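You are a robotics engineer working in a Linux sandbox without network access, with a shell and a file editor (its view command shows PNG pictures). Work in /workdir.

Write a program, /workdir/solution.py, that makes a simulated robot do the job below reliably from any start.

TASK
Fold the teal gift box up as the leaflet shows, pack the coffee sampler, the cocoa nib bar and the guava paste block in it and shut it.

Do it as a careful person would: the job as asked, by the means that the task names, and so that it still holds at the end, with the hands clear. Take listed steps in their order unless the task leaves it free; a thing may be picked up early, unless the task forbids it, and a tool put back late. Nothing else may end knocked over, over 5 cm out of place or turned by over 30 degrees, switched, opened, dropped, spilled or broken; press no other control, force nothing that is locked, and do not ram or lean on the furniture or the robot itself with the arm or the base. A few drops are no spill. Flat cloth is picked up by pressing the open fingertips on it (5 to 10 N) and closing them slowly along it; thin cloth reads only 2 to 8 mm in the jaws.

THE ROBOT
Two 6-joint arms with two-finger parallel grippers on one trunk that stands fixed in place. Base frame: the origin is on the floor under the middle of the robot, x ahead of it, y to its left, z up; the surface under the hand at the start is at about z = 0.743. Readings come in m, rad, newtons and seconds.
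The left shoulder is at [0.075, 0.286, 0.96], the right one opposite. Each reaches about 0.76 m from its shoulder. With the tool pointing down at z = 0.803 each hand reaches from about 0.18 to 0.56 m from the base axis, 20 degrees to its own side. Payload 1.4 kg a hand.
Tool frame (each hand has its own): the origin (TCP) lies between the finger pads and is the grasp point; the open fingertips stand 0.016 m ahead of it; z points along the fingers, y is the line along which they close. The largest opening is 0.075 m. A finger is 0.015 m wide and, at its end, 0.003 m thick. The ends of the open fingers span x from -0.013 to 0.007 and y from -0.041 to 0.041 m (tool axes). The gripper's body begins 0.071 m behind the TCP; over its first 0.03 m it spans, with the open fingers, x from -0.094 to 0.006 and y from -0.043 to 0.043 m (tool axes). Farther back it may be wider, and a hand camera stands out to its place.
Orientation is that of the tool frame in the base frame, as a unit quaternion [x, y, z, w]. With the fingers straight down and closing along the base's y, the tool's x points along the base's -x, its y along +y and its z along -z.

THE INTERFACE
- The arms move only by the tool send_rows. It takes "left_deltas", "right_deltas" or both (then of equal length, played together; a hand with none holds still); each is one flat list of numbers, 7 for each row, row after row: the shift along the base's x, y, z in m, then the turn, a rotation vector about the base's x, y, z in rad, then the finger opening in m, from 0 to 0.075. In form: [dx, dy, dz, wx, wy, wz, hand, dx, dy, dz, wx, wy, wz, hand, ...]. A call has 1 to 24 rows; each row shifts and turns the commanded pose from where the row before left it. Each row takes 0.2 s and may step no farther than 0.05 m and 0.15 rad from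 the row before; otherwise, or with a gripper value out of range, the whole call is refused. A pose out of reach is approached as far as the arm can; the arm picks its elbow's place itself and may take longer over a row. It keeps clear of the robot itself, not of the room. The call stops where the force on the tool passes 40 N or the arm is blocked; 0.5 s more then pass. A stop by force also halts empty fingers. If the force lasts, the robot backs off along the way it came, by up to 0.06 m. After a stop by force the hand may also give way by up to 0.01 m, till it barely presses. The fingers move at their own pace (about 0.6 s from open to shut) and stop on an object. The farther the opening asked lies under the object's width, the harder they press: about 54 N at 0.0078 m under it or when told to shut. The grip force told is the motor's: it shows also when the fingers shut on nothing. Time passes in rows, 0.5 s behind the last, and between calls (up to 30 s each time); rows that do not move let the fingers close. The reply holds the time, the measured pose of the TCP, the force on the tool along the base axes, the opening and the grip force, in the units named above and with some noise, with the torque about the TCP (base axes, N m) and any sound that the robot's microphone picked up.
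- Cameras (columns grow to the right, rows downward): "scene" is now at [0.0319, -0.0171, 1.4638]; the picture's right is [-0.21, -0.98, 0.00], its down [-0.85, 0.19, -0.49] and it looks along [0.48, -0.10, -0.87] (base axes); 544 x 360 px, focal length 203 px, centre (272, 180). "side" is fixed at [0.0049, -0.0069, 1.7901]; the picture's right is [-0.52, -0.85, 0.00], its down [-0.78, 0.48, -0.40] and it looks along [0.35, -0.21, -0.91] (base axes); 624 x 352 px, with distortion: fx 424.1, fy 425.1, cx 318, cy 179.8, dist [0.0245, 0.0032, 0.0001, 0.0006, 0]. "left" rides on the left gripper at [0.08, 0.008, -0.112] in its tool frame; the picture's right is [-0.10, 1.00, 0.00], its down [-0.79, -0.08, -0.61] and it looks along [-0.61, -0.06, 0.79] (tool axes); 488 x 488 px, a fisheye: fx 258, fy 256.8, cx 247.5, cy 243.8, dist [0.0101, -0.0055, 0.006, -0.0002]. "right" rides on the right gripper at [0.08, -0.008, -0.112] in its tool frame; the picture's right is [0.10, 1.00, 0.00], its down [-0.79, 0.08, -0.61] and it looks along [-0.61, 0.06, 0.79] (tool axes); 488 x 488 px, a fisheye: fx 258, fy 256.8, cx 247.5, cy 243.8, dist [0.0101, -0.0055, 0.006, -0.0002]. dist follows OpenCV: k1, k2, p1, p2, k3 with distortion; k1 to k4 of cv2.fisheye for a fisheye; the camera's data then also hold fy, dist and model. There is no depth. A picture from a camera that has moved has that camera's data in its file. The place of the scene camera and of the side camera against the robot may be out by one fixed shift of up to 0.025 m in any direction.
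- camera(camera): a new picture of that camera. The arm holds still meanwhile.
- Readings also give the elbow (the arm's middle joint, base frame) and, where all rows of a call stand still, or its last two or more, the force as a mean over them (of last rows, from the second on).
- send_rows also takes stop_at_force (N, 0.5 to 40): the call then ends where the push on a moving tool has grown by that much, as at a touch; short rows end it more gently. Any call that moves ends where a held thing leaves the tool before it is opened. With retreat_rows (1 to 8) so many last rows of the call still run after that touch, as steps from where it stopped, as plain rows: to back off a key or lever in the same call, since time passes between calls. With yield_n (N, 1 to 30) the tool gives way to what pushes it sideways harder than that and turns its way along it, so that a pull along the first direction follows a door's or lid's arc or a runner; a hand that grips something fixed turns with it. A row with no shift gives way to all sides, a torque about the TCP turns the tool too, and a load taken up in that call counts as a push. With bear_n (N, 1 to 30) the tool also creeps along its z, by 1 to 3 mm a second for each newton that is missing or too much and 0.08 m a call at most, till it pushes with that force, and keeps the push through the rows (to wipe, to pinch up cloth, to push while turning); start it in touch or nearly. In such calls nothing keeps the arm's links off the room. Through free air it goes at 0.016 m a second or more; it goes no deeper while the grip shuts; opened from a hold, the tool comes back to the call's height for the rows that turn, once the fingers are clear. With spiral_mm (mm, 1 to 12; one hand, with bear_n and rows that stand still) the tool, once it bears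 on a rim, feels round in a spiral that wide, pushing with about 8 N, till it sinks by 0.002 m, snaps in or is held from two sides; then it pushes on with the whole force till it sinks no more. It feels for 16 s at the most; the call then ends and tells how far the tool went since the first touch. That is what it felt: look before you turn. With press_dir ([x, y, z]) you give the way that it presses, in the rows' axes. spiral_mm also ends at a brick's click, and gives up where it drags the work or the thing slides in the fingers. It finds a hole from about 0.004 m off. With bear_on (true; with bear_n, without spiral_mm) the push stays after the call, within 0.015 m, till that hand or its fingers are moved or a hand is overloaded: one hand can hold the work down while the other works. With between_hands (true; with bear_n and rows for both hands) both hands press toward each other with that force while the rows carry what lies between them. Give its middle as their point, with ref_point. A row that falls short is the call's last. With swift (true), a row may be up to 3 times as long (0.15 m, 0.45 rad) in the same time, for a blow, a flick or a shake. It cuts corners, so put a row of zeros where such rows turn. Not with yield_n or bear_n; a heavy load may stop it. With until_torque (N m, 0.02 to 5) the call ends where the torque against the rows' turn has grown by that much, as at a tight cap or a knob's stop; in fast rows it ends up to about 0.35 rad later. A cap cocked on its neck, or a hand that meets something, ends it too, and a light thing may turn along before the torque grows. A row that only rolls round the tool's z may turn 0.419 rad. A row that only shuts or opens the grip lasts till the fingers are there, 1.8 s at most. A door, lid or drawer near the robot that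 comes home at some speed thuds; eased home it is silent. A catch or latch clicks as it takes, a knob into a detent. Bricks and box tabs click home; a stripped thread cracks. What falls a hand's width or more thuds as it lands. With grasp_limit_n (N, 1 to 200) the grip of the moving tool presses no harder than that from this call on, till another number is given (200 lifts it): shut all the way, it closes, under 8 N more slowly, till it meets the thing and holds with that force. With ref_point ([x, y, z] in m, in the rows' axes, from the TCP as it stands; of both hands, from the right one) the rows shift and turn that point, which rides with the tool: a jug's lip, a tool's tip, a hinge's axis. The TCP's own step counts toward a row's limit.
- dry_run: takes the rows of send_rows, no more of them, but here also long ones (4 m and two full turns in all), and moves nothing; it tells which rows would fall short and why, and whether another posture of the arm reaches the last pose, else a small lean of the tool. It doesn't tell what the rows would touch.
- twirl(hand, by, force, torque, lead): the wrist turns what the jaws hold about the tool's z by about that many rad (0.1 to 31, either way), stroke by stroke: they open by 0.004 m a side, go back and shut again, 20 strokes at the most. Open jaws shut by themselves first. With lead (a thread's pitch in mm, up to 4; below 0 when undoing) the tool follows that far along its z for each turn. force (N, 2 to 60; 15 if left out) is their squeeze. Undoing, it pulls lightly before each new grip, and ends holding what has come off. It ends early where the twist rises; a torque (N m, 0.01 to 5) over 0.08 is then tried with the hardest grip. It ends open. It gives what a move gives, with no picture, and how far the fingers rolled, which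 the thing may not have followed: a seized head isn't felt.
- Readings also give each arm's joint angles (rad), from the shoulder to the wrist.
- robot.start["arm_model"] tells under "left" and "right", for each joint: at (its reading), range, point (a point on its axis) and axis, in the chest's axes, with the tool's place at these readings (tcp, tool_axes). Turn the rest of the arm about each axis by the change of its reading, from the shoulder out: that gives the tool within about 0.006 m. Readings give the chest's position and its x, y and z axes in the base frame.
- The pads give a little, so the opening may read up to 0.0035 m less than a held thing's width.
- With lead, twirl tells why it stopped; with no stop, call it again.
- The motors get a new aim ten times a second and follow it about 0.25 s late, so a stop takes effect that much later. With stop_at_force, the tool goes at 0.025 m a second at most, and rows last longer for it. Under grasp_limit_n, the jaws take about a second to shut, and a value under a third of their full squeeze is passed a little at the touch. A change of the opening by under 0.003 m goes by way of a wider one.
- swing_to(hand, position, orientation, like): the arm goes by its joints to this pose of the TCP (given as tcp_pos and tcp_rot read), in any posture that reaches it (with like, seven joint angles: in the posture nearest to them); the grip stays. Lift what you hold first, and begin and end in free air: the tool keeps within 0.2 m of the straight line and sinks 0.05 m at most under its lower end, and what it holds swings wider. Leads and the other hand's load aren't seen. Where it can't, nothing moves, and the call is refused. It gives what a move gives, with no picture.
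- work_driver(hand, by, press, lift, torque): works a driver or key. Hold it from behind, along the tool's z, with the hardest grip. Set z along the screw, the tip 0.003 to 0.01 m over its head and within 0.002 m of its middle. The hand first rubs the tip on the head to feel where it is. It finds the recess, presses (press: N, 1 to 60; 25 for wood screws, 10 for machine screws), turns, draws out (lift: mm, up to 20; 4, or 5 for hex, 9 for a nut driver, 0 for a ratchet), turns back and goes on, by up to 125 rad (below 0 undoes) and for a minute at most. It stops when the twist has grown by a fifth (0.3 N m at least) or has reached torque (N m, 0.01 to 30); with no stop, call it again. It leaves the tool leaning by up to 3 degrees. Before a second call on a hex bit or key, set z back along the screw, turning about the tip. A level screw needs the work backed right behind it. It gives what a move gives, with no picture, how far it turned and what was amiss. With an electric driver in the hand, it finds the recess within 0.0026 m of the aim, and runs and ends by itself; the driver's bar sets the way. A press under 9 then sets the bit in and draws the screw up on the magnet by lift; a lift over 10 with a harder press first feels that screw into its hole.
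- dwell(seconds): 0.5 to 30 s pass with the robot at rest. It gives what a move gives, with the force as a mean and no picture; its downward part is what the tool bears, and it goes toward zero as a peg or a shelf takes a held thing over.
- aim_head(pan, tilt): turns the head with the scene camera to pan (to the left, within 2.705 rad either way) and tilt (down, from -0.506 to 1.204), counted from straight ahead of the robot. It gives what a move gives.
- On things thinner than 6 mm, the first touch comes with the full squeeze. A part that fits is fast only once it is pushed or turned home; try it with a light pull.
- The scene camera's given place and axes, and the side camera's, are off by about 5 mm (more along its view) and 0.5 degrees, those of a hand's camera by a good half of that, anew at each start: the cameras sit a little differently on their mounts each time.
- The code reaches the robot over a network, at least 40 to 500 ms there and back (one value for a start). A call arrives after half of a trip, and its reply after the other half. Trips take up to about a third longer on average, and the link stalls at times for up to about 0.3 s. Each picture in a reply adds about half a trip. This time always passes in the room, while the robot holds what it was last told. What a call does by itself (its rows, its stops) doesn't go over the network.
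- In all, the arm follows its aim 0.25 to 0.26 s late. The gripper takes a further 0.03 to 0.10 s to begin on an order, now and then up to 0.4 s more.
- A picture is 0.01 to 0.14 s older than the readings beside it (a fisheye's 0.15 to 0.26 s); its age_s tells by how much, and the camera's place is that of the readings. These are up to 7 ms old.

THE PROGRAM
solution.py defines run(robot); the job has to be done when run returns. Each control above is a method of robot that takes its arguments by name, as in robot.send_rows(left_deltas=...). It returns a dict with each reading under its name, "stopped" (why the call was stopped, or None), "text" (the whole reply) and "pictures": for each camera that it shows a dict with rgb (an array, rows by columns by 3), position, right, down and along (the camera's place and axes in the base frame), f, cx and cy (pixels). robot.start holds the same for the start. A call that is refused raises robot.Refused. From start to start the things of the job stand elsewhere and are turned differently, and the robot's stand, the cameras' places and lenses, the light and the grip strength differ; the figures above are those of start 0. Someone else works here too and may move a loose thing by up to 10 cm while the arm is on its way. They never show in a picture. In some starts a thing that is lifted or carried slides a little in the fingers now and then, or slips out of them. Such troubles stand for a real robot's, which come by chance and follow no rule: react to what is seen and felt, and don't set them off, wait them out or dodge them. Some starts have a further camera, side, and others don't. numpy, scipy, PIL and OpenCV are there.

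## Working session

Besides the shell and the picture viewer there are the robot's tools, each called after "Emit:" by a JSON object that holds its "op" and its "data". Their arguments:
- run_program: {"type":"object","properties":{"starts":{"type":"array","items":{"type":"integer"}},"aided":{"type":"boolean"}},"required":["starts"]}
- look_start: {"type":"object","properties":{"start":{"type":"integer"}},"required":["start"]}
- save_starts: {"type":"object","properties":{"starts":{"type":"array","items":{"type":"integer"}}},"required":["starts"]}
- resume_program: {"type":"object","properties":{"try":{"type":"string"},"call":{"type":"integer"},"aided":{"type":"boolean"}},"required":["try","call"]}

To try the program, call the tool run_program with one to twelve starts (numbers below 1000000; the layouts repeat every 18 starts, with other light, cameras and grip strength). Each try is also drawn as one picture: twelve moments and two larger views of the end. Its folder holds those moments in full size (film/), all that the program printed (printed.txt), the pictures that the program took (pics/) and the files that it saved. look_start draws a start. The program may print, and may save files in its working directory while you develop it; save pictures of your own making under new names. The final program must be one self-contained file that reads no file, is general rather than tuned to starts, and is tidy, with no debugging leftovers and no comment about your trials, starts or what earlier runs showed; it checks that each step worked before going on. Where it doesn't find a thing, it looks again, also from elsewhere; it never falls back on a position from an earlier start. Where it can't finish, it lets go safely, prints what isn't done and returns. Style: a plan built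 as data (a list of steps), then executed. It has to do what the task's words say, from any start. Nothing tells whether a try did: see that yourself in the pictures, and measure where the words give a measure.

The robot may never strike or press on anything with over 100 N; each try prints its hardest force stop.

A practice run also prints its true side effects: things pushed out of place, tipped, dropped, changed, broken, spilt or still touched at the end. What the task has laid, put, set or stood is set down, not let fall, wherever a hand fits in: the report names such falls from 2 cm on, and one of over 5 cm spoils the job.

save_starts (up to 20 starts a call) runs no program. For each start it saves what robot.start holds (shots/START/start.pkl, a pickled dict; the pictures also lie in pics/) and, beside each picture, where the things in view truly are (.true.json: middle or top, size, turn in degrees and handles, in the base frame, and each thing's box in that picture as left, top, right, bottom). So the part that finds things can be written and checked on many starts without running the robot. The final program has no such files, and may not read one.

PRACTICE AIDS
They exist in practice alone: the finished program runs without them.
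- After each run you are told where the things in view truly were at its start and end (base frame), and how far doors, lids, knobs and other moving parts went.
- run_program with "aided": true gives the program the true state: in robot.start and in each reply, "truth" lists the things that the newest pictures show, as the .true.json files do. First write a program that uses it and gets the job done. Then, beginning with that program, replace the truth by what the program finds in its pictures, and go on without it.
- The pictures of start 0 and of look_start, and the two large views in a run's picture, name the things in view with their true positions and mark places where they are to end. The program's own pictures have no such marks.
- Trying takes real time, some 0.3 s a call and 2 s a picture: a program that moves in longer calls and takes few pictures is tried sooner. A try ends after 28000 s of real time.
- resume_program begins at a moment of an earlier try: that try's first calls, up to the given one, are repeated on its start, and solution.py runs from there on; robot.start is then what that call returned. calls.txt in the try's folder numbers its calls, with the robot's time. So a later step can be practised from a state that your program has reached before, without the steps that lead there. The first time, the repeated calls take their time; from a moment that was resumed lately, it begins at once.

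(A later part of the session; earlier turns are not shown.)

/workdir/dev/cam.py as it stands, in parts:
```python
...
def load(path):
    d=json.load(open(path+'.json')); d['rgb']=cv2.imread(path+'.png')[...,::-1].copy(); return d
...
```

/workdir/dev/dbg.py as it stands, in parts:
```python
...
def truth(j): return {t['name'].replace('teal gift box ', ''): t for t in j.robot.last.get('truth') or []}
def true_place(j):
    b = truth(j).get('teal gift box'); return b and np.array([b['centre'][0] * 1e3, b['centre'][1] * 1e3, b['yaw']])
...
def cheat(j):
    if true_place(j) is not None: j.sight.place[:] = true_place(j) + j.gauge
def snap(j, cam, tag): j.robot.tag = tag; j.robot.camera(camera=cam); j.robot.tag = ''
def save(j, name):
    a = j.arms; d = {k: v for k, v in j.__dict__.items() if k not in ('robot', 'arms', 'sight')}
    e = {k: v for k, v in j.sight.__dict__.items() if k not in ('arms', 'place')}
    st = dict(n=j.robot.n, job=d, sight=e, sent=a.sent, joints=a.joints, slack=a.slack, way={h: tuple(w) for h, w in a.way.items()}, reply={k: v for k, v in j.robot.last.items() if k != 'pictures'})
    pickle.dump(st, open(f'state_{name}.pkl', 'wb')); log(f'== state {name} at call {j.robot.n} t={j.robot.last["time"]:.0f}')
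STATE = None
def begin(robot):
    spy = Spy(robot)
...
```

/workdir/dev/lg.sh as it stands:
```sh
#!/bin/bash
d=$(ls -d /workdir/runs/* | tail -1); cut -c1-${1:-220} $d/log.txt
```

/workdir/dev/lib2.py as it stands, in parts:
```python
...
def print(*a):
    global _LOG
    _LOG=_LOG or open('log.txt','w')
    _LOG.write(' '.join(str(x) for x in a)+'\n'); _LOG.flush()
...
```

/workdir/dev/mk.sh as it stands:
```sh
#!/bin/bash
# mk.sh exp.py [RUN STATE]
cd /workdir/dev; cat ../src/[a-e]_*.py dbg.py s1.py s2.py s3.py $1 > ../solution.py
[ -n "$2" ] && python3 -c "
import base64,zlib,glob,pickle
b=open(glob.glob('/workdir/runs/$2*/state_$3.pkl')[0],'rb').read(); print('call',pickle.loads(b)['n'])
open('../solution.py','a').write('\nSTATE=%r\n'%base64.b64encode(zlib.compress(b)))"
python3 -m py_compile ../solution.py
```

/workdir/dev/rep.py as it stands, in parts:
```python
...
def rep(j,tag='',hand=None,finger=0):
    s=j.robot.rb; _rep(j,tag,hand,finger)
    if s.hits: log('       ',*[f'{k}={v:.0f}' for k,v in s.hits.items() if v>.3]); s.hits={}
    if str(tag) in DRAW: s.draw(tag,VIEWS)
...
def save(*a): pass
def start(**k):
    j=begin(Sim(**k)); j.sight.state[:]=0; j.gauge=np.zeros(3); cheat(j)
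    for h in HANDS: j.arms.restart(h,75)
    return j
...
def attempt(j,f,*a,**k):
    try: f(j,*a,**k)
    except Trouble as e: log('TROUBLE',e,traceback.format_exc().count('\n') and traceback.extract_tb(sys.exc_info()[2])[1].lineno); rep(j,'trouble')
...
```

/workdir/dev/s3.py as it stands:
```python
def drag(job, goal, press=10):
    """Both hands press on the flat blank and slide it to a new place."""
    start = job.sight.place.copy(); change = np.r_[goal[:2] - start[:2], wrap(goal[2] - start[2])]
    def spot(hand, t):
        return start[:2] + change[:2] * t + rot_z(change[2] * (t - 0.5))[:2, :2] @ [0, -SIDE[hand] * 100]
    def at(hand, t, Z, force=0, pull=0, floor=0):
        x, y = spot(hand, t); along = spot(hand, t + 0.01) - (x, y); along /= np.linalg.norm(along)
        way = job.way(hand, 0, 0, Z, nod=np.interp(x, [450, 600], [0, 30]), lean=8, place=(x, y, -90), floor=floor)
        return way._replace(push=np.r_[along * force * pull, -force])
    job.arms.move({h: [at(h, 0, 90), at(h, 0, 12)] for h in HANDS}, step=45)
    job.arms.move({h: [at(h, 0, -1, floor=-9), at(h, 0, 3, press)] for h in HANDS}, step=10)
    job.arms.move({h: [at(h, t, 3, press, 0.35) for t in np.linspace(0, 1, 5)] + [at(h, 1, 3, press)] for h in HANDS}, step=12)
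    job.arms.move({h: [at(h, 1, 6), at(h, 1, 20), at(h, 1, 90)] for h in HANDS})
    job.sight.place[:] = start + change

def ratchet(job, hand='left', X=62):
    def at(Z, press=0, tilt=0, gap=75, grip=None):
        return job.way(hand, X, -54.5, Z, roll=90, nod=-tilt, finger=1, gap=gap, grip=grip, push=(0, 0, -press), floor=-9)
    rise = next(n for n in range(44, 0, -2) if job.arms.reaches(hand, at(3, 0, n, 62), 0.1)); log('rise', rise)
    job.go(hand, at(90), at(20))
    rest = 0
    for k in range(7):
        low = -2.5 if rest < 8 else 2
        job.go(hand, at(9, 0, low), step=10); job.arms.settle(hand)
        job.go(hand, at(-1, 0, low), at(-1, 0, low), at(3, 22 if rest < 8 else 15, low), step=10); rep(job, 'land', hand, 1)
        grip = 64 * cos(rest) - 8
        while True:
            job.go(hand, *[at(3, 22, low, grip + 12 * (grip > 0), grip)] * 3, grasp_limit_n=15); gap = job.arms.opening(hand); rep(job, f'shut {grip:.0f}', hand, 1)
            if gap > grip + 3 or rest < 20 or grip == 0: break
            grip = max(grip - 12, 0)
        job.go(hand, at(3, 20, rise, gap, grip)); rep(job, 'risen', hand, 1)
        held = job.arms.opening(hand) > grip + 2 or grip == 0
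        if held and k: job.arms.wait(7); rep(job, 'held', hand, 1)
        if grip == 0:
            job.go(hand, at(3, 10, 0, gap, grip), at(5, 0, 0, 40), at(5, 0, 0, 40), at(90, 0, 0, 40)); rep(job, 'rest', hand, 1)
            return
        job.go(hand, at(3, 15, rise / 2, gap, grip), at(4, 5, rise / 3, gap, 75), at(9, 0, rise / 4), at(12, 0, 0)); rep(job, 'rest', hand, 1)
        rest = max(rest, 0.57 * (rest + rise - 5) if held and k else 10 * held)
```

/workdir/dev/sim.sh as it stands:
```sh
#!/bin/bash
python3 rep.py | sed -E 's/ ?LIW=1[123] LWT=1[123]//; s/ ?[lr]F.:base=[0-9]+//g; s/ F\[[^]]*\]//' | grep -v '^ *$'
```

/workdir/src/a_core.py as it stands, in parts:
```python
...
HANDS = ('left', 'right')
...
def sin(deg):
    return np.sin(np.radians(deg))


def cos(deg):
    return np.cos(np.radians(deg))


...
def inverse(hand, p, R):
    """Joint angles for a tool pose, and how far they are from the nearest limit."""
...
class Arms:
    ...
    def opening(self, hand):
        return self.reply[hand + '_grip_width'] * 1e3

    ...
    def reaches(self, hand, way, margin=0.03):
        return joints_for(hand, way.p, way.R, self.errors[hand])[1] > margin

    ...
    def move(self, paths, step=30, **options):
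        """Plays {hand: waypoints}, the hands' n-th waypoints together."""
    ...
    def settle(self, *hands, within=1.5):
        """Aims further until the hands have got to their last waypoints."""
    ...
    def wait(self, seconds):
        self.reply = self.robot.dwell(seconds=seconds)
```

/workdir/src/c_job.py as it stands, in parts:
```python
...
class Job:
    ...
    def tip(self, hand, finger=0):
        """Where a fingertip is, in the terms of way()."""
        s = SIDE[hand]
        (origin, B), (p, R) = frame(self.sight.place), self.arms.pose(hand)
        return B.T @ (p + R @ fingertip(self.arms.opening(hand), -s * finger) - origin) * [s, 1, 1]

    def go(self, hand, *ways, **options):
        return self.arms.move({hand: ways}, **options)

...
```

View /workdir/pics/a.png

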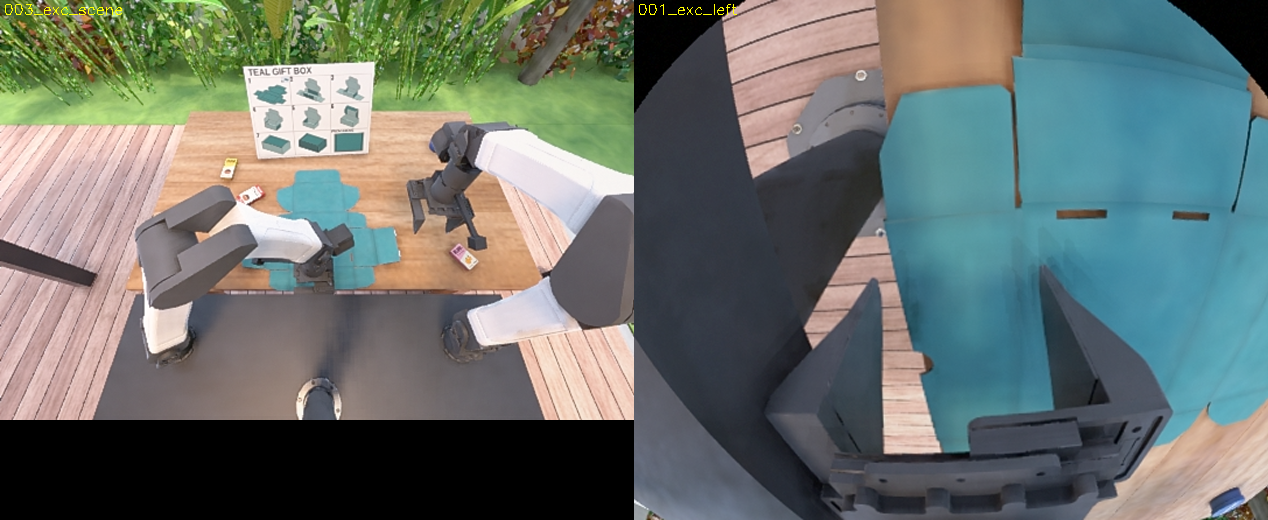

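```bash
cd /workdir/dev; python3 - <<'EOF'
s=open('s3.py').read()
s=s[:s.index('def ratchet')]
s=s.replace("+ [at(h, 1, 3, press)] for h in HANDS}, step=12)","for h in HANDS}, step=12); job.arms.settle(*HANDS, within=4); rep(job, 'slid', 'right')\n    job.arms.move({h: [at(h, 1, 3, press)] for h in HANDS})\n    for h in HANDS: job.arms.trim[h][:] = 0")
s+='''
def pinch(job, hand, X, Y, axis, sign, most, span, hold=7, **how):
    def at(Z, press=0, tilt=-2.5, gap=75, grip=None):
        return job.way(hand, X, Y, Z, gap=gap, grip=grip, push=(0, 0, -press), floor=-9, **{axis: sign * tilt}, **how)
    rise = next(n for n in range(most, 0, -2) if job.arms.reaches(hand, at(3, 0, n, span), 0.1))
    if np.linalg.norm(job.arms.way[hand].p - at(20).p) > 40: job.go(hand, at(90), at(25))
    job.go(hand, at(9), step=10); job.arms.settle(hand)
    job.go(hand, at(-1), at(-1), at(3, 22), step=10); rep(job, 'land', hand, how['finger'])
    grip = span - 15
    job.go(hand, *[at(3, 22, -2.5, span, grip)] * 4, grasp_limit_n=15); gap = job.arms.opening(hand); rep(job, f'shut {grip:.0f}', hand, how['finger'])
    job.go(hand, at(3, 22, 8, gap, grip), at(3, 16, rise, gap - 3, grip)); rep(job, f'risen {rise}', hand, how['finger'])
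    held = job.arms.opening(hand) > grip + 2
    if held and hold: job.arms.wait(hold); rep(job, 'held', hand, how['finger'])
    job.go(hand, at(3, 12, rise * 0.6, gap - 3, grip), at(4, 5, rise * 0.4, gap, 75), at(9, 0, rise * 0.25), at(22, 0, 0)); rep(job, 'rest', hand, how['finger'])
    job.arms.trim[hand][:] = 0
    return rise * held

def leave(job, hand):
    way = job.arms.way[hand]; job.go(hand, way._replace(p=way.p + [0, 0, 70]), job.way(hand, 260, -30, 170, gap=75), step=40)

def front_wall(job, top=149):
    hand = 'left'; near = np.array([332, 0, -90]); far = np.array([400, 0, -90])
    def at(a, gap=0, r=35, out=0, press=0, place=None):
        return job.way(hand, 55 + max(r - 60, 0) * 0.3, -61.5 - r * cos(a) - out * sin(a), 1.5 + r * sin(a) - out * cos(a), lean=42, roll=90, nod=90 - a, grip=gap, push=(0, 0, -press), place=place)
    a0 = 62
    job.go(hand, at(90, 75, 110, 25), at(a0 + 5, 75, 80, 15), at(a0, 75, 35, 8), step=20); job.arms.settle(hand); rep(job, 'in', hand)
    job.go(hand, at(a0, 50, 35, 8), at(a0, 25, 35, 5), at(a0, 0, 35), at(a0, 0, 35), grasp_limit_n=200); rep(job, 'grip', hand)
    job.go(hand, at(90, r=46), at(90, r=46, place=near), step=15); job.sight.place[:] = near; job.arms.settle(hand); rep(job, '90', hand)
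    job.go(hand, at(90, r=32), at(90, r=32), step=5); rep(job, 'down', hand); r = np.clip(job.tip(hand)[2] - 1, 30, 46); job.arms.trim[hand][:] = 0
    job.go(hand, *[at(a, r=r, press=(a - 90) / 30) for a in (105, 120, 135, top)]); rep(job, 'over', hand)
    job.arms.wait(10)
    job.go(hand, *[at(a, r=r) for a in (135, 120, 105, 88)]); rep(job, 'back', hand)
    job.go(hand, at(88, r=r + 7), at(88, r=r + 7, place=far), step=15); job.sight.place[:] = far; job.arms.settle(hand); job.go(hand, at(88, r=r)); rep(job, 'placed', hand)
    job.go(hand, *[at(88, 45, r)] * 3, at(88, 45, 110)); rep(job, 'rest', hand)

def back_wall(job, top=146):
    over = np.array([400, 0, -90]); start = 62
    def grip(hand, angle, gap=0, back=0, press=0, out=0, place=None, up=0):
        r = 43 + up + max(back - 50, 0) * 0.5
        return job.way(hand, 133 + back, 61.5 + r * cos(angle) + out * sin(angle), 1.5 + r * sin(angle) - out * cos(angle) + np.interp(angle, [70, 90], [0, 1]),
                       lean=52, roll=90, nod=angle - 90, grip=gap, push=(0, 0, -press), place=place)
    def both(*specs, **k): job.arms.move({h: [grip(h, *s) if type(s) is tuple else grip(h, **s) for s in specs] for h in HANDS}, **k)
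    job.both(((220, -20, 150), dict(lean=40, roll=90, gap=75)))
    both((start + 10, 75, 110)); both((start, 75, 45), (start, 75), step=15); job.arms.settle(*HANDS); rep(job, 'in', 'left')
    both((start, 40), (start, 20), (start,), (start,), grasp_limit_n=200); rep(job, 'grip', 'left')
    both((88,)); rep(job, '88', 'right')
    for h in HANDS: job.go(h, *[grip(h, 88, 25)] * 3, *[grip(h, 88)] * 4); rep(job, 'regrip', h)
    both(dict(angle=88, up=3), dict(angle=88, up=3, place=over), step=15); job.sight.place[:] = over; rep(job, 'moved', 'right')
    both(*[(a, 0, 0, (a - 88) / 30) for a in (105, 120, 135, top)]); rep(job, 'over', 'right')
    job.arms.wait(10)
    both((130,), (115,), (100,), (86,)); rep(job, 'back', 'right')
    both(*[(86, 50)] * 3, (86, 50, 70)); rep(job, 'rest', 'right')
'''
open('s3.py','w').write(s)
EOF
cat > e24.py <<'EOF'
def away(j, hand): j.go(hand, j.way(hand, 260, -30, 170, gap=75), step=45)
def b1(j):
    away(j, 'left'); pinch(j, 'right', 118, 53.5, 'nod', 1, 56, 69, roll=90, finger=-1); leave(j, 'right'); cheat(j); save(j, 'b1')
    drag(j, np.array([375, 0, -90])); cheat(j); rep(j, 'dragged', 'right'); save(j, 'out')
def f1(j):
    away(j, 'right')
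    for span in (71, 69, 65):
        pinch(j, 'left', 62, -54.5, 'nod', -1, 44, span, roll=90, finger=1); cheat(j)
    save(j, 'f1')
def f2(j): front_wall(j); j.sight.folds['front'] = 85; cheat(j); save(j, 'fw')
def b2(j): back_wall(j); j.sight.folds['back'] = 83; cheat(j); save(j, 'bw')
def main(j):
    cheat(j); b1(j); f1(j); f2(j); b2(j)
EOF
./sim.sh <<'EOF' | grep -v '^   ' | sed 's/ [LR]\(IW\|WT\)=[0-9]*//g'
exec(open('s1.py').read()+open('s2.py').read()+open('s3.py').read()+open('e24.py').read())
j=start(place=(322,-8,-88),folds={'RIW':16,'LIW':16})
attempt(j,main)
EOF
./mk.sh e24.py 036 dragged
```

```text
4 land r[117  54   3] g74 box[322  -8 -88]
5 shut 54 r[117  57   3] g68 box[323  -8 -87]
6 risen 56 r[116  60   5] g59 box[320  -7 -88] BW=54 RBE=11
7 held r[116  59   5] g59 box[319  -7 -88] BW=54 RBE=12
8 rest r[118  54  22] g75 box[318  -6 -88] tilt12 z0.7584 BW=27 lid=-2
15 slid r[97 47  4] g-3 box[348   0 -91] BW=27 lid=-2
17 dragged r[99 28 90] g-3 box[348   0 -91] BW=27 lid=-2
21 land l[ 61 -55   3] g74 box[348   0 -91] BW=27 lid=-2
22 shut 56 l[ 61 -57   3] g69 box[347   0 -91] BW=27 lid=-2
23 risen 40 l[ 61 -59   4] g54 box[349   0 -91] BW=27 FW=5 lid=-2
24 rest l[ 62 -55  22] g75 box[349   0 -91] BW=27 FW=5 lid=-2
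26 land l[ 61 -55   3] g74 box[349   0 -91] BW=27 FW=5 lid=-2
27 shut 54 l[ 61 -57   3] g69 box[348   0 -91] BW=27 FW=5 lid=-2
28 risen 40 l[ 61 -60   3] g62 box[352  -1 -91] BW=27 FW=42 lid=-2
29 held l[ 61 -60   3] g62 box[352  -1 -91] BW=27 FW=42 lid=-2
30 rest l[ 62 -54  22] g75 box[356  -1 -92] tilt9 z0.7546 BW=27 FW=23 lid=-2
33 land l[ 62 -55   1] g74 box[363  -1 -92] BW=27 FW=23 lid=-2
34 shut 50 l[ 62 -65   0] g60 box[353  -1 -92] BW=27 FW=19 lid=-2
35 risen 38 l[ 60 -55   2] g62 box[365  -2 -91] BW=27 FW=37 lid=-2
36 held l[ 60 -52   2] g62 box[368  -2 -90] BW=27 FW=37 lid=-2
37 rest l[ 61 -52  22] g75 box[365  -2 -91] tilt9 z0.7549 BW=27 FW=22 lid=-2
41 in l[ 53 -83  31] g75 box[350  10 -92] tilt6 z0.7518 BW=27 FW=13 lid=-2
42 grip l[ 62 -86  23] g-3 box[349  11 -92] BW=27 FW=23 lid=-2
44 90 l[ 55 -62  48] g-3 box[349  11 -92] BW=27 FW=23 lid=-2
45 down l[ 55 -62  34] g-3 box[349  11 -92] BW=27 FW=23 lid=-2
46 over l[ 59 -34  14] g-3 box[349  11 -92] BW=27 FW=23 LOW=-2-7 lid=-2
48 back l[ 55 -63  34] g-3 box[349  11 -92] BW=27 FW=23 lid=-2
50 placed l[ 55 -63  34] g-3 box[349  11 -92] BW=27 FW=23 lid=-2
51 rest l[ 70 -65 111] g45 box[349  11 -92] BW=27 FW=23 lid=-2
54 in l[133  82  39] g75 box[349  11 -92] BW=27 FW=23 lid=-2
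55 grip l[133  82  39] g-3 box[330  12 -92] BW=27 FW=23 lid=-2
56 88 r[133  63  45] g-3 box[330  12 -92] BW=27 FW=23 lid=-2
57 regrip l[133  63  45] g-3 box[330  12 -92] BW=27 FW=23 lid=-2
58 regrip r[133  63  45] g-3 box[330  12 -92] BW=27 FW=23 lid=-2
59 moved r[133  63  48] g-3 box[330  12 -92] BW=27 FW=23 lid=-2
60 over r[136  23  20] g-3 box[326  14 -94] tilt4 z0.7492 BW=22 FW=23-4 lid=-2-3
62 back r[133  64  45] g-3 box[324  15 -94] BW=27 FW=23 lid=-2
63 rest r[203  65  55] g50 box[333  12 -92] tilt25 z0.7714 BW=27 FW=23 lid=-2
call 51
```

Emit:
{"op": "resume_program", "data": {"try": "036_start4", "call": 51, "aided": true}}

```text
start 4: the program ran to its end; ended at 202 s after 43 calls; force stops 1, the hardest at 40 N; side effects: none; picture: runs/037_start4/film.png
truly, at the start (base frame, m): teal gift box middle [0.388, -0.04, 0.744], turned -82.0 degrees; coffee sampler middle [0.506, 0.228, 0.753], turned -143.0 degrees; teal gift box inside top [0.392, -0.039, 0.746], turned -82.0 degrees; cocoa nib bar middle [0.626, 0.323, 0.751], turned -95.0 degrees; guava paste block middle [0.291, -0.434, 0.751], turned -54.0 degrees; teal gift box right front ear middle [0.313, -0.174, 0.744], turned to -0.0 degrees (shut 90.0, open 0.0); teal gift box front wall middle [0.295, -0.052, 0.744], turned to 0.0 degrees (shut 90.0, open 0.0); teal gift box right outer wall middle [0.406, -0.169, 0.744], turned to -0.0 degrees (shut 90.0, open 0.0); teal gift box right wall top middle [0.411, -0.205, 0.744], turned to 0.0 degrees (shut 90.0, open 0.0); teal gift box right inner wall middle [0.416, -0.24, 0.744], turned to 0.0 degrees (shut 90.0, open 0.0); teal gift box right back ear middle [0.497, -0.148, 0.744], turned to 0.0 degrees (shut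 90.0, open 0.0); teal gift box left front ear middle [0.28, 0.069, 0.744], turned to -0.0 degrees (shut 90.0, open 0.0); teal gift box back wall middle [0.482, -0.026, 0.744], turned to -0.0 degrees (shut 90.0, open 0.0); teal gift box left outer wall middle [0.37, 0.09, 0.745], turned to 0.0 degrees (shut 90.0, open 0.0); teal gift box left wall top middle [0.365, 0.126, 0.745], turned to 0.0 degrees (shut 90.0, open 0.0); teal gift box left back ear middle [0.463, 0.095, 0.744], turned to 0.0 degrees (shut 90.0, open 0.0)
truly, at the end (base frame, m): teal gift box middle [0.366, -0.008, 0.751], turned -88.0 degrees; coffee sampler middle [0.506, 0.228, 0.753], turned -143.0 degrees; teal gift box inside top [0.37, -0.008, 0.752], turned -88.0 degrees; cocoa nib bar middle [0.626, 0.323, 0.751], turned -95.0 degrees; guava paste block middle [0.291, -0.434, 0.751], turned -54.0 degrees; teal gift box left front ear middle [0.278, 0.111, 0.78], turned to 0.0 degrees (shut 90.0, open 0.0); teal gift box front wall middle [0.282, -0.011, 0.781], turned to 39.0 degrees (shut 90.0, open 0.0); teal gift box left outer wall middle [0.361, 0.123, 0.752], turned to 0.2 degrees (shut 90.0, open 0.0); teal gift box left wall top middle [0.359, 0.159, 0.752], turned to 0.8 degrees (shut 90.0, open 0.0); teal gift box left inner wall middle [0.359, 0.193, 0.762], turned to 16.9 degrees (shut 90.0, open 0.0); teal gift box right inner wall middle [0.375, -0.208, 0.761], turned to 15.9 degrees (shut 90.0, open 0.0); teal gift box left back ear middle [0.453, 0.118, 0.745], turned to 0.0 degrees (shut 90.0, open 0.0); teal gift box right front ear middle [0.288, -0.133, 0.781], turned to 0.9 degrees (shut 90.0, open 0.0); teal gift box back wall middle [0.46, -0.004, 0.745], turned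 to 7.3 degrees (shut 90.0, open 0.0); teal gift box right wall top middle [0.372, -0.175, 0.752], turned to 0.5 degrees (shut 90.0, open 0.0); teal gift box right outer wall middle [0.371, -0.139, 0.752], turned to 0.4 degrees (shut 90.0, open 0.0)
truly, parts that move: teal gift box right front ear turns from 90 (shut) to 0 (open) degrees: -0 at the start, -0 to 1.3 on the way, 0.9 at the end; teal gift box front wall turns from 90 (shut) to 0 (open) degrees: 0 at the start, 0 to 77.5 on the way, 39 at the end; teal gift box right outer wall turns from 90 (shut) to 0 (open) degrees: -0 at the start, -0.1 to 0.4 on the way, 0.4 at the end; teal gift box right wall top turns from 90 (shut) to 0 (open) degrees: 0 at the start, 0 to 0.9 on the way, 0.5 at the end; teal gift box right inner wall turns from 90 (shut) to 0 (open) degrees: 0 at the start, 0 to 16.3 on the way, 15.9 at the end; teal gift box right back ear turns from 90 (shut) to 0 (open) degrees: 0 at the start, 0 to 4.3 on the way, 4.3 at the end; teal gift box left front ear turns from 90 (shut) to 0 (open) degrees: -0 at the start, -0 to 0.1 on the way, 0 at the end; teal gift box back wall turns from 90 (shut) to 0 (open) degrees: -0 at the start, -0 to 9.2 on the way, 7.3 at the end
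```

```bash
cd /workdir/dev; ./lg.sh 150 | sed 's/ [LR]IW=1[5-8]//g'
```

```text
55 land r[116  55   1] g74 F[-1 -1 18] box[322  -8 -88]
56 shut 54 r[116  57   0] g66 F[ 0  3 20] box[323  -8 -88]
57 risen 56 r[116  57   3] g53 F[-2  6 11] box[320  -7 -88] BW=8 RBE=4
58 rest r[118  53  22] g75 F[ 2 -5  1] box[319  -7 -88] BW=8 RBE=4
== state b1 at call 59 t=127
65 slid r[106  55   2] g0 F[1 1 8] box[360  -6 -87] BW=9 RBE=4
67 dragged r[98  7 90] g0 F[ 1 -2 -3] box[361  -7 -87] BW=9 RBE=4
== state out at call 67 t=141
74 land l[ 61 -55   3] g75 F[ 2  2 19] box[361  -7 -87] BW=9
75 shut 56 l[ 62 -55   3] g72 F[-2 -3 23] box[361  -7 -87] BW=9
76 risen 38 l[ 61 -56   4] g56 F[-5 -6 17] box[361  -8 -87] BW=9 FW=11
77 rest l[ 61 -54  21] g75 F[ 4  4 -2] box[362  -7 -87] BW=9 FW=11
80 land l[ 62 -56   4] g75 F[ 3  1 18] box[362  -7 -87] BW=9 FW=11
81 shut 54 l[ 62 -56   3] g70 F[-2 -3 23] box[361  -7 -87] BW=9 FW=11
82 risen 38 l[ 61 -58   5] g61 F[-3 -4 16] box[365  -8 -88] BW=9 FW=50
83 held l[ 61 -58   5] g61 F[ 1 -1 17] box[366  -8 -88] BW=9 FW=50
84 rest l[ 62 -55  21] g75 F[ 5  4 -2] box[366  -8 -88] tilt7 z0.752 BW=9 FW=26
87 land l[ 61 -56   3] g75 F[-1  1 20] box[366  -8 -88] BW=7 FW=26
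88 shut 50 l[ 62 -57   3] g60 F[ 1  0 23] box[365  -8 -88] BW=7 FW=33
89 risen 36 l[ 62 -57   4] g51 F[-3 -4 16] box[365  -8 -88] BW=7 FW=78
90 rest l[ 61 -54  21] g75 F[ 3  4 -2] box[366  -8 -88] tilt6 z0.751 BW=7 FW=39
== state f1 at call 90 t=195
  !91 t=199 stopped in row 14 (left hand): the force on the tool passed its limit at 40 N (the readings are from after the
EXC Trouble('stopped in row 14 (left hand): the force on the tool passed its limit at 40 N (the readings are from after the stop); the commanded pose 
91 exc l[  56 -121   10] g75 F[ 0  0 -1] box[366  -8 -88] tilt6 z0.751 BW=7 FW=39
   other finger [ 56.  -54.2  44.3]
92 exc r[223 -30 173] g75 F[-1  0  0] box[366  -8 -88] tilt6 z0.751 BW=7 FW=39
   other finger [297.3 -28.6 173.4]
end t= 199.4
```

```bash
cd /workdir/dev; python3 v.py - 3 1.0; python3 - <<'EOF'
import pickle,glob
d=pickle.load(open(sorted(glob.glob('/workdir/runs/037*/shot*'))[0],'rb')); print(d.keys())
EOF
grep -i -A3 'force' ../runs/037*/printed.txt | head
```

```text
dict_keys(['stopped', 'text', 'time', 'left_tcp_pos', 'left_tcp_rot', 'left_force', 'left_torque', 'left_grip_width', 'left_grip_force', 'left_joint angles', 'left_elbow', 'right_tcp_pos', 'right_tcp_rot', 'right_force', 'right_torque', 'right_grip_width', 'right_grip_force', 'right_joint angles', 'right_elbow', 'chest position', 'chest axes', 'head pan, tilt', 'truth', 'arm_model', "left joints allow a turn about the tool's z of", "right joints allow a turn about the tool's z of", 'taken', 'pictures', 'left_mean force', 'right_mean force', 'stops so far', 'stopped in row 14 (left hand)', 'state', 'spread', 'folds'])
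```

View /workdir/pics/a.png

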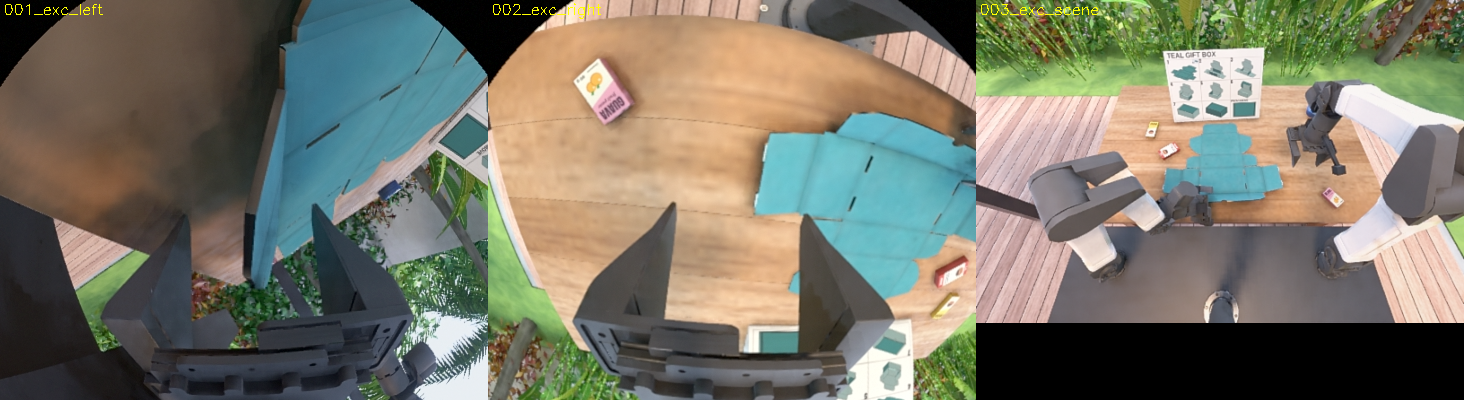

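```bash
cd /workdir/dev; python3 - <<'EOF'
s=open('dbg.py').read()
s=s.replace("""    if true_place(j) is not None: j.sight.place[:] = true_place(j) + j.gauge
""","""    if true_place(j) is not None: j.sight.place[:] = true_place(j) + j.gauge
    for n, t in truth(j).items():
        k = n.replace(' wall top', ' top').replace(' wall', '').replace('lid wing', 'wing').replace(' flap', '')
        if k in j.sight.folds and 'now' in t: j.sight.folds[k] = t['now']
def look(j, tag):
    j.both(((150, -10, 170), dict(gap=75, lean=25, roll=80)), step=45)
    for h in HANDS: snap(j, h, tag); cheat(j)
    j.both(((300, -20, 170), dict(gap=75, roll=30)), step=45); snap(j, 'scene', tag); cheat(j); rep(j, 'look ' + tag)
""")
open('dbg.py','w').write(s)
s=open('s3.py').read()
s=s.replace("    a0 = 62\n","    a0 = min(job.sight.folds['front'] + 30, 88)\n")
s=s.replace("at(90, 75, 110, 25), at(a0 + 5, 75, 80, 15), at(a0, 75, 35, 8), step=20)","at(90, 75, 120, 25), at(a0, 75, 85, 12), at(a0, 75, 42, 12), step=20)")
s=s.replace("at(a0, 50, 35, 8), at(a0, 25, 35, 5), at(a0, 0, 35), at(a0, 0, 35)","at(a0, 50, 42, 12), at(a0, 25, 40, 6), at(a0, 0, 36), at(a0, 0, 36)")
s=s.replace("start = 62","start = min(job.sight.folds['back'] + 28, 88)")
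s=s.replace("return start[:2] + change[:2] * t","return start[:2] + 1.15 * change[:2] * t")
open('s3.py','w').write(s)
EOF
cat > e24.py <<'EOF'
def away(j, hand): j.go(hand, j.way(hand, 260, -30, 170, gap=75), step=45)
def backp(j, rest, most):
    for k in range(4):
        a = j.sight.folds['back']
        if a > rest: break
        pinch(j, 'right', 118, 53.5, 'nod', 1, int(min(56, most - a)), 8 + 61 * cos(a), roll=90, finger=-1); cheat(j)
    leave(j, 'right')
def b1(j):
    away(j, 'left'); backp(j, 25, 62); look(j, 'b1'); save(j, 'b1')
    drag(j, np.array([370, 0, -90])); look(j, 'out'); save(j, 'out')
def f1(j):
    for k in range(5):
        a = j.sight.folds['front']
        if a > 40: break
        pinch(j, 'left', 62, -54.5, 'nod', -1, 44, 7 + 64 * cos(a), roll=90, finger=1); cheat(j)
    leave(j, 'left'); look(j, 'f1'); save(j, 'f1')
def f2(j): front_wall(j); look(j, 'fw'); save(j, 'fw')
def b2(j): backp(j, 42, 78); look(j, 'b2'); save(j, 'b2')
def b3(j): back_wall(j); look(j, 'bw'); save(j, 'bw')
def main(j):
    cheat(j); b1(j); f1(j); f2(j); b2(j); b3(j)
EOF
./mk.sh e24.py 036 dragged
```

```text
call 51
```

Emit:
{"op": "resume_program", "data": {"try": "036_start4", "call": 51, "aided": true}}

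```text
start 4: the program ran to its end; ended at 419 s after 128 calls; force stops 0; side effects: none; picture: runs/038_start4/film.png
truly, at the start (base frame, m): teal gift box middle [0.388, -0.04, 0.744], turned -82.0 degrees; coffee sampler middle [0.506, 0.228, 0.753], turned -143.0 degrees; teal gift box inside top [0.392, -0.039, 0.746], turned -82.0 degrees; cocoa nib bar middle [0.626, 0.323, 0.751], turned -95.0 degrees; guava paste block middle [0.291, -0.434, 0.751], turned -54.0 degrees; teal gift box right front ear middle [0.313, -0.174, 0.744], turned to -0.0 degrees (shut 90.0, open 0.0); teal gift box front wall middle [0.295, -0.052, 0.744], turned to 0.0 degrees (shut 90.0, open 0.0); teal gift box right outer wall middle [0.406, -0.169, 0.744], turned to -0.0 degrees (shut 90.0, open 0.0); teal gift box right wall top middle [0.411, -0.205, 0.744], turned to 0.0 degrees (shut 90.0, open 0.0); teal gift box right inner wall middle [0.416, -0.24, 0.744], turned to 0.0 degrees (shut 90.0, open 0.0); teal gift box right back ear middle [0.497, -0.148, 0.744], turned to 0.0 degrees (shut 90.0, open 0.0); teal gift box left front ear middle [0.28, 0.069, 0.744], turned to -0.0 degrees (shut 90.0, open 0.0); teal gift box back wall middle [0.482, -0.026, 0.744], turned to -0.0 degrees (shut 90.0, open 0.0); teal gift box left outer wall middle [0.37, 0.09, 0.745], turned to 0.0 degrees (shut 90.0, open 0.0); teal gift box left wall top middle [0.365, 0.126, 0.745], turned to 0.0 degrees (shut 90.0, open 0.0); teal gift box left back ear middle [0.463, 0.095, 0.744], turned to 0.0 degrees (shut 90.0, open 0.0)
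truly, at the end (base frame, m): teal gift box middle [0.403, -0.003, 0.745], turned -89.0 degrees; coffee sampler middle [0.506, 0.228, 0.753], turned -143.0 degrees; teal gift box inside top [0.407, -0.003, 0.746], turned -89.0 degrees; cocoa nib bar middle [0.626, 0.323, 0.751], turned -95.0 degrees; guava paste block middle [0.291, -0.434, 0.751], turned -54.0 degrees; teal gift box left inner wall middle [0.4, 0.198, 0.754], turned to 16.8 degrees (shut 90.0, open 0.0); teal gift box right inner wall middle [0.405, -0.204, 0.754], turned to 16.0 degrees (shut 90.0, open 0.0); teal gift box left wall top middle [0.401, 0.164, 0.745], turned to 0.2 degrees (shut 90.0, open 0.0); teal gift box right wall top middle [0.405, -0.17, 0.745], turned to 0.9 degrees (shut 90.0, open 0.0); teal gift box left front ear middle [0.334, 0.118, 0.775], turned to -1.0 degrees (shut 90.0, open 0.0); teal gift box right front ear middle [0.337, -0.126, 0.775], turned to -1.0 degrees (shut 90.0, open 0.0); teal gift box left outer wall middle [0.401, 0.128, 0.745], turned to 0.0 degrees (shut 90.0, open 0.0); teal gift box right outer wall middle [0.404, -0.134, 0.745], turned to 0.0 degrees (shut 90.0, open 0.0); teal gift box left back ear middle [0.49, 0.12, 0.759], turned to 0.0 degrees (shut 90.0, open 0.0); teal gift box right back ear middle [0.493, -0.124, 0.76], turned to 3.7 degrees (shut 90.0, open 0.0); teal gift box left lid wing middle [0.575, 0.11, 0.802], turned to -0.9 degrees (shut 90.0, open 0.0)
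truly, parts that move: teal gift box right front ear turns from 90 (shut) to 0 (open) degrees: -0 at the start, -13.3 to 0.8 on the way, -1 at the end; teal gift box front wall turns from 90 (shut) to 0 (open) degrees: 0 at the start, 0 to 142.6 on the way, 80.6 at the end; teal gift box right outer wall turns from 90 (shut) to 0 (open) degrees: -0 at the start, -1.1 to 2.3 on the way, 0 at the end; teal gift box right wall top turns from 90 (shut) to 0 (open) degrees: 0 at the start, 0 to 1.3 on the way, 0.9 at the end; teal gift box right inner wall turns from 90 (shut) to 0 (open) degrees: 0 at the start, 0 to 16.2 on the way, 16 at the end; teal gift box right back ear turns from 90 (shut) to 0 (open) degrees: 0 at the start, 0 to 17.3 on the way, 3.7 at the end; teal gift box left front ear turns from 90 (shut) to 0 (open) degrees: -0 at the start, -13.3 to 0.1 on the way, -1 at the end; teal gift box back wall turns from 90 (shut) to 0 (open) degrees: -0 at the start, -0 to 73.6 on the way, 27.4 at the end
```

```bash
cd /workdir/dev; ./lg.sh 150 | sed 's/ [LR]IW=1[5-8]//g' | grep -v ' land '
```

```text
56 shut 54 r[116  56   0] g67 F[ 1  1 20] box[323  -8 -88]
57 risen 56 r[117  55   3] g54 F[-1  3 13] box[321  -7 -88] BW=6 lid=-2 RBE=3
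58 rest r[117  53  23] g75 F[ 1 -4  1] box[320  -7 -88] BW=6 lid=-2 RBE=3
61 shut 54 r[114  58   0] g64 F[ 2 -2 20] box[321  -7 -88] BW=7 lid=-2 RBE=3
62 risen 55 r[115  57   3] g57 F[ 1  4 16] box[320  -7 -88] BW=59 RBE=17
63 held r[115  57   3] g57 F[ 0  4 15] box[319  -7 -88] BW=59 RBE=17
64 rest r[118  53  23] g75 F[ 3 -6  1] box[319  -7 -88] tilt3 z0.748 BW=25 RBE=4
70 look b1  box[318  -7 -88] RBE=4
== state b1 at call 70 t=156
76 slid r[102  54   2] g0 F[0 3 5] box[370  -5 -87] BW=25 RBE=4
83 look out  box[370  -5 -87] RBE=4
== state out at call 83 t=180
88 shut 56 l[ 61 -56   3] g72 F[-1 -4 23] box[370  -5 -87] BW=25
89 risen 36 l[ 60 -56   4] g57 F[-5 -6 16] box[370  -5 -87] BW=25 FW=10
90 rest l[ 61 -54  21] g74 F[ 4  3 -1] box[370  -5 -87] BW=25 FW=10
93 shut 55 l[ 64 -57   3] g69 F[-2 -3 24] box[370  -5 -87] BW=25 FW=11
94 risen 36 l[ 64 -60   4] g61 F[-4 -8 16] box[372  -6 -87] BW=25 FW=49
95 held l[ 64 -60   4] g60 F[-1 -4 17] box[372  -6 -87] BW=25 FW=49
96 rest l[ 62 -55  21] g75 F[ 5  4 -1] box[372  -6 -87] BW=25 FW=25
100 shut 50 l[ 62 -56   3] g60 F[-1 -3 23] box[372  -6 -87] BW=25 FW=32
101 risen 36 l[ 61 -55   4] g50 F[-4 -6 17] box[371  -6 -87] BW=25 FW=80
102 rest l[ 62 -54  21] g75 F[ 4  5 -2] box[371  -6 -87] BW=25 FW=39
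105 shut 42 l[ 64 -58   3] g51 F[ 0 -1 22] box[370  -6 -87] BW=25 FW=41
106 risen 36 l[ 63 -57   4] g43 F[ 1 -2 17] box[370  -6 -87] BW=25 FW=86
107 rest l[ 63 -55  20] g75 F[ 5  6 -2] box[370  -6 -87] BW=25 FW=44
113 look f1  box[370  -6 -87] RBE=4
== state f1 at call 113 t=252
117 in l[ 55 -85  40] g75 F[ 0  1 -4] box[370  -6 -87] BW=25 FW=44
118 grip l[ 48 -67  45] g3 F[-1 -6  5] box[377 -12 -88] BW=25 FW=72
121 90 l[ 55 -61  48] g3 F[2 1 0] box[333  -3 -91] BW=25 FW=85
122 down l[ 45 -56  46] g3 F[-3 -2 14] box[339 -12 -91] BW=25 FW=85
123 over l[ 49 -14  37] g3 F[ 0 -6  8] box[342 -10 -92] tilt4 z0.749 BW=26 FW=140 LFE=-5 RFE=-5
125 back l[ 49 -61  53] g3 F[ 1  5 -1] box[332  -6 -91] tilt2 z0.748 BW=23 FW=87 ROW=2
128 placed l[ 52 -62  50] g3 F[0 1 4] box[399  -4 -91] tilt1 z0.747 BW=24 FW=87
129 rest l[ 71 -66 110] g44 F[-1 -4 -3] box[400  -3 -91] tilt17 z0.762 BW=24 FW=81
134 look fw  box[400  -3 -91] tilt17 z0.762 FW=81 RBE=4
== state fw at call 134 t=303
139 shut 48 r[116  57   0] g61 F[-3  4 20] box[398  -3 -92] tilt4 z0.748 BW=19 FW=81 RBE=4 RLW=-2
140 risen 53 r[117  53   2] g54 F[ 1  1 18] box[398  -3 -91] BW=74 FW=81 RBE=4
141 held r[117  53   2] g54 F[-1  0 17] box[398  -3 -91] BW=74 FW=81 RBE=4
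142 rest r[118  53  24] g75 F[  5 -11   1] box[404  -2 -92] tilt22 z0.768 BW=31 FW=81 RBE=4
148 shut 45 r[116  53   0] g61 F[-2  5 19] box[400  -2 -91] BW=19 FW=81 RBE=4 RLW=-2
149 risen 47 r[116  54   2] g54 F[ 0  0 18] box[400  -2 -91] BW=69 FW=81 RBE=5
150 held r[116  53   2] g54 F[ 1  1 17] box[400  -2 -91] BW=69 FW=81 RBE=5
151 rest r[120  51  24] g75 F[  7 -11   2] box[401  -2 -91] tilt9 z0.754 BW=28 FW=81 RBE=4
157 shut 47 r[115  53   0] g64 F[ 0 -1 19] box[401  -3 -91] BW=17 FW=81 RBE=4 RLW=-2
158 risen 50 r[115  54   2] g55 F[ 1  3 14] box[399  -3 -91] BW=70 FW=81 RBE=6
159 held r[115  54   2] g55 F[ 1  3 16] box[399  -3 -91] BW=70 FW=81 RBE=6
160 rest r[118  51  25] g75 F[  6 -12   1] box[404  -3 -90] tilt3 z0.748 BW=30 FW=81 lid=-2 RBE=4
166 shut 46 r[115  53   0] g64 F[-2  3 19] box[404  -4 -90] tilt1 z0.747 BW=20 FW=81 RBE=5
167 risen 47 r[115  56   2] g54 F[ 0  3 15] box[403  -3 -89] BW=69 FW=81 RBE=5
168 held r[115  56   2] g54 F[ 1  3 15] box[403  -3 -89] BW=69 FW=81 RBE=5
169 rest r[119  52  25] g75 F[  5 -10   1] box[403  -3 -89] tilt4 z0.749 BW=27 FW=81 RBE=4
175 look b2  box[403  -3 -89] RBE=4
== state b2 at call 175 t=412
EXC Trouble('the left hand cannot reach') ['main:791', 'b3:789', 'back_wall:762', 'both:760', 'move:219']
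176 exc l[222 -58 149] g75 F[ 1 -2 -1] box[403  -3 -89] RBE=4
   other finger [222.   16.5 149. ]
177 exc r[220 -57 151] g75 F[-1 -4  0] box[403  -3 -89] RBE=4
   other finger [220.6  17.7 150.4]
end t= 416.1
```

```bash
cd /workdir/dev; ./sim.sh <<'EOF'
j=start()
def grip(hand, c, angle, back=0, lean=52,out=0):
    r = 43 + max(back - 50, 0) * 0.5
    return j.way(hand, 133 + back, 61.5 + r * cos(angle) + out * sin(angle), 1.5 + r * sin(angle)- out * cos(angle), lean=lean, roll=90, nod=angle - 90, gap=75, place=(c,0,-90))
for c in (335,350,370,400):
    print(c,[(a,[round(inverse('right',*grip('right',c,a,b)[:2])[1],2) for b in (0,45,110)]) for a in (50,56,62,70,78)])
for c in (380,395,410,425): print(c,[(a,round(inverse('right',*grip('right',c,a)[:2])[1],2)) for a in (88,120,140,146,150,155)])
EOF
python3 v.py - 3 1.0 _f1_ _b2_
```

```text
335 [(50, [np.float64(0.03), np.float64(-0.1), np.float64(-0.51)]), (56, [np.float64(0.22), np.float64(0.09), np.float64(-0.24)]), (62, [np.float64(0.4), np.float64(0.26), np.float64(-0.06)]), (70, [np.float64(0.6), np.float64(0.47), np.float64(0.15)]), (78, [np.float64(0.61), np.float64(0.5), np.float64(0.25)])]
350 [(50, [np.float64(-0.07), np.float64(-0.2), np.float64(-0.61)]), (56, [np.float64(0.15), np.float64(0.02), np.float64(-0.35)]), (62, [np.float64(0.34), np.float64(0.2), np.float64(-0.13)]), (70, [np.float64(0.58), np.float64(0.42), np.float64(0.1)]), (78, [np.float64(0.61), np.float64(0.5), np.float64(0.26)])]
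370 [(50, [np.float64(-0.34), np.float64(-0.46), np.float64(-0.77)]), (56, [np.float64(0.03), np.float64(-0.11), np.float64(-0.55)]), (62, [np.float64(0.25), np.float64(0.11), np.float64(-0.25)]), (70, [np.float64(0.5), np.float64(0.35), np.float64(0.03)]), (78, [np.float64(0.61), np.float64(0.5), np.float64(0.26)])]
400 [(50, [np.float64(-0.72), np.float64(-0.8), np.float64(-1.52)]), (56, [np.float64(-0.29), np.float64(-0.38), np.float64(-0.94)]), (62, [np.float64(0.06), np.float64(-0.09), np.float64(-0.48)]), (70, [np.float64(0.37), np.float64(0.23), np.float64(-0.12)]), (78, [np.float64(0.61), np.float64(0.49), np.float64(0.16)])]
380 [(88, np.float64(0.63)), (120, np.float64(0.57)), (140, np.float64(0.25)), (146, np.float64(0.02)), (150, np.float64(-0.14)), (155, np.float64(-0.32))]
395 [(88, np.float64(0.63)), (120, np.float64(0.64)), (140, np.float64(0.32)), (146, np.float64(0.09)), (150, np.float64(-0.06)), (155, np.float64(-0.24))]
410 [(88, np.float64(0.63)), (120, np.float64(0.68)), (140, np.float64(0.38)), (146, np.float64(0.16)), (150, np.float64(0.02)), (155, np.float64(-0.16))]
425 [(88, np.float64(0.63)), (120, np.float64(0.68)), (140, np.float64(0.44)), (146, np.float64(0.23)), (150, np.float64(0.09)), (155, np.float64(-0.08))]
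```

View /workdir/pics/a.png

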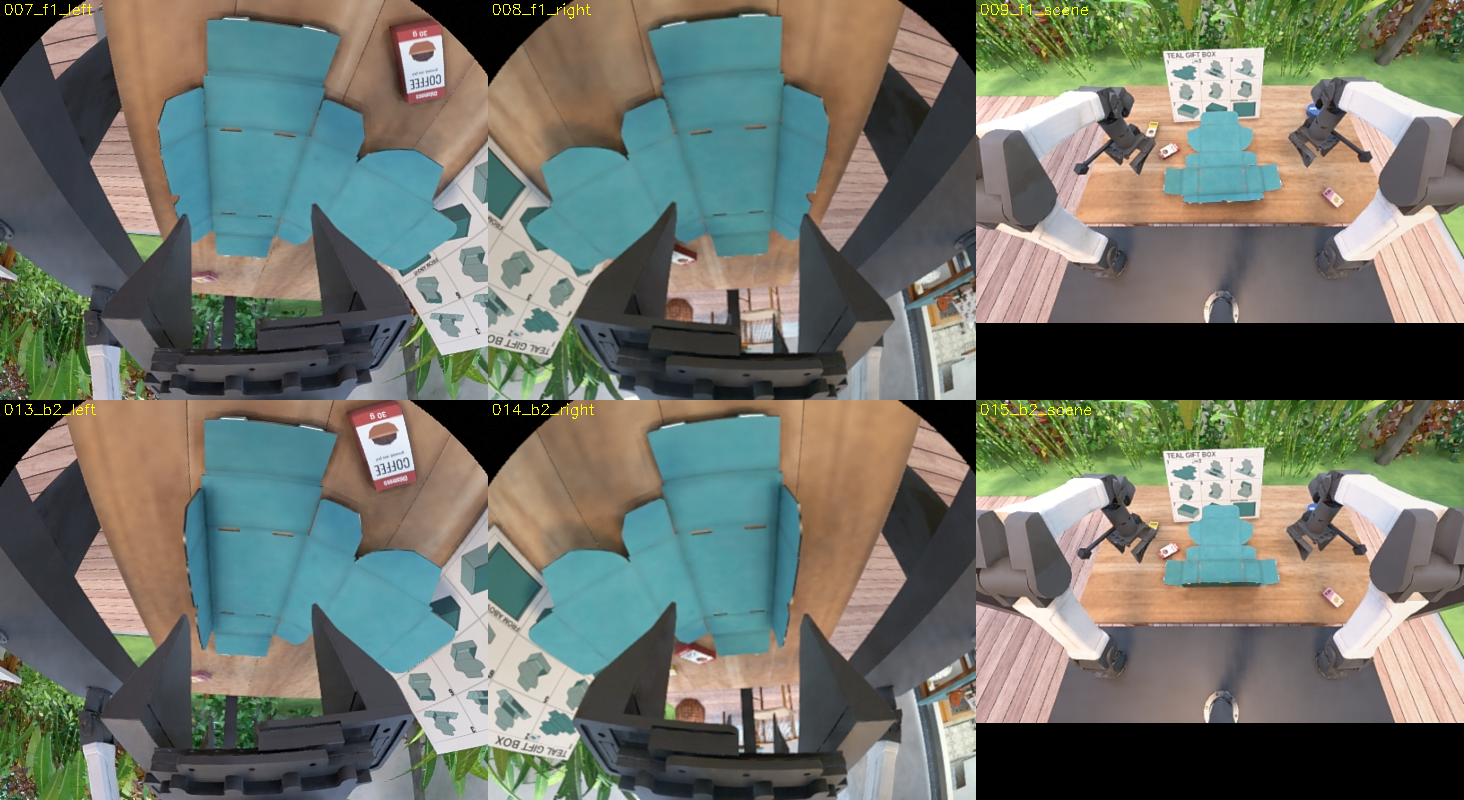

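```bash
cd /workdir/dev; python3 - <<'EOF'
s=open('s3.py').read()
a=s.index("    grip = span - 15"); b=s.index("def leave")
s=s[:a]+'''    grip = span - 15
    job.go(hand, *[at(3, 22, -2.5, span, grip)] * 4, grasp_limit_n=15); gap = job.arms.opening(hand); rep(job, f'shut {grip:.0f}', hand, how['finger'])
    job.go(hand, at(3, 22, 8, gap, grip), at(3, 16, rise, gap - 3, grip)); rep(job, f'risen {rise}', hand, how['finger'])
    if span < 67:
        gap, grip = grip - 8, grip - 12; job.go(hand, *[at(3, 16, rise, gap, grip)] * 2); rep(job, 'more', hand, how['finger'])
    job.arms.wait(hold)
    out = at(3, 0, rise); out = out._replace(p=out.p - out.R[:, 2] * 30 + [0, 0, 25])
    job.go(hand, at(3, 14, rise, (gap + 75) / 2), *[at(3, 14, rise)] * 3, at(4, 0, rise), out, at(80, 0, rise * 0.4)); rep(job, 'rest', hand, how['finger'])
    job.arms.trim[hand][:] = 0

'''+s[b:]
s=s.replace("if np.linalg.norm(job.arms.way[hand].p - at(20).p) > 40: job.go(hand, at(90), at(25))","job.go(hand, at(90), at(25))")
s=s.replace("press=(a - 90) / 30) for a in (105, 120, 135, top)]); rep(job, 'over', hand)","press=(a - 90) / 8) for a in (105, 120, 135, top)]); rep(job, 'over', hand)")
s=s.replace("    job.go(hand, at(88, r=r + 7), at(88, r=r + 7, place=far), step=15); job.sight.place[:] = far; job.arms.settle(hand); job.go(hand, at(88, r=r)); rep(job, 'placed', hand)\n","")
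s=s.replace("over = np.array([400, 0, -90]); start = min(job.sight.folds['back'] + 28, 88)","over = np.array([410, 0, -90]); start = np.clip(job.sight.folds['back'] + 28, 62, 88)")
s=s.replace("both((start + 10, 75, 110)); both((start, 75, 45), (start, 75), step=15)","both((start + 15, 75, 100)); both((start, 75, 45, 0, 5), (start, 75, 0, 0, 5), step=15)")
s=s.replace("def back_wall(job, top=146)","def back_wall(job, top=148)")
open('s3.py','w').write(s)
s=open('e24.py').read()
s=s.replace("f2(j); b2(j); b3(j)","f2(j); b3(j)").replace("backp(j, 25, 62)","backp(j, 25, 64)").replace("if a > 40","if a > 42")
open('e24.py','w').write(s)
EOF
./mk.sh e24.py 036 dragged
```

```text
call 51
```

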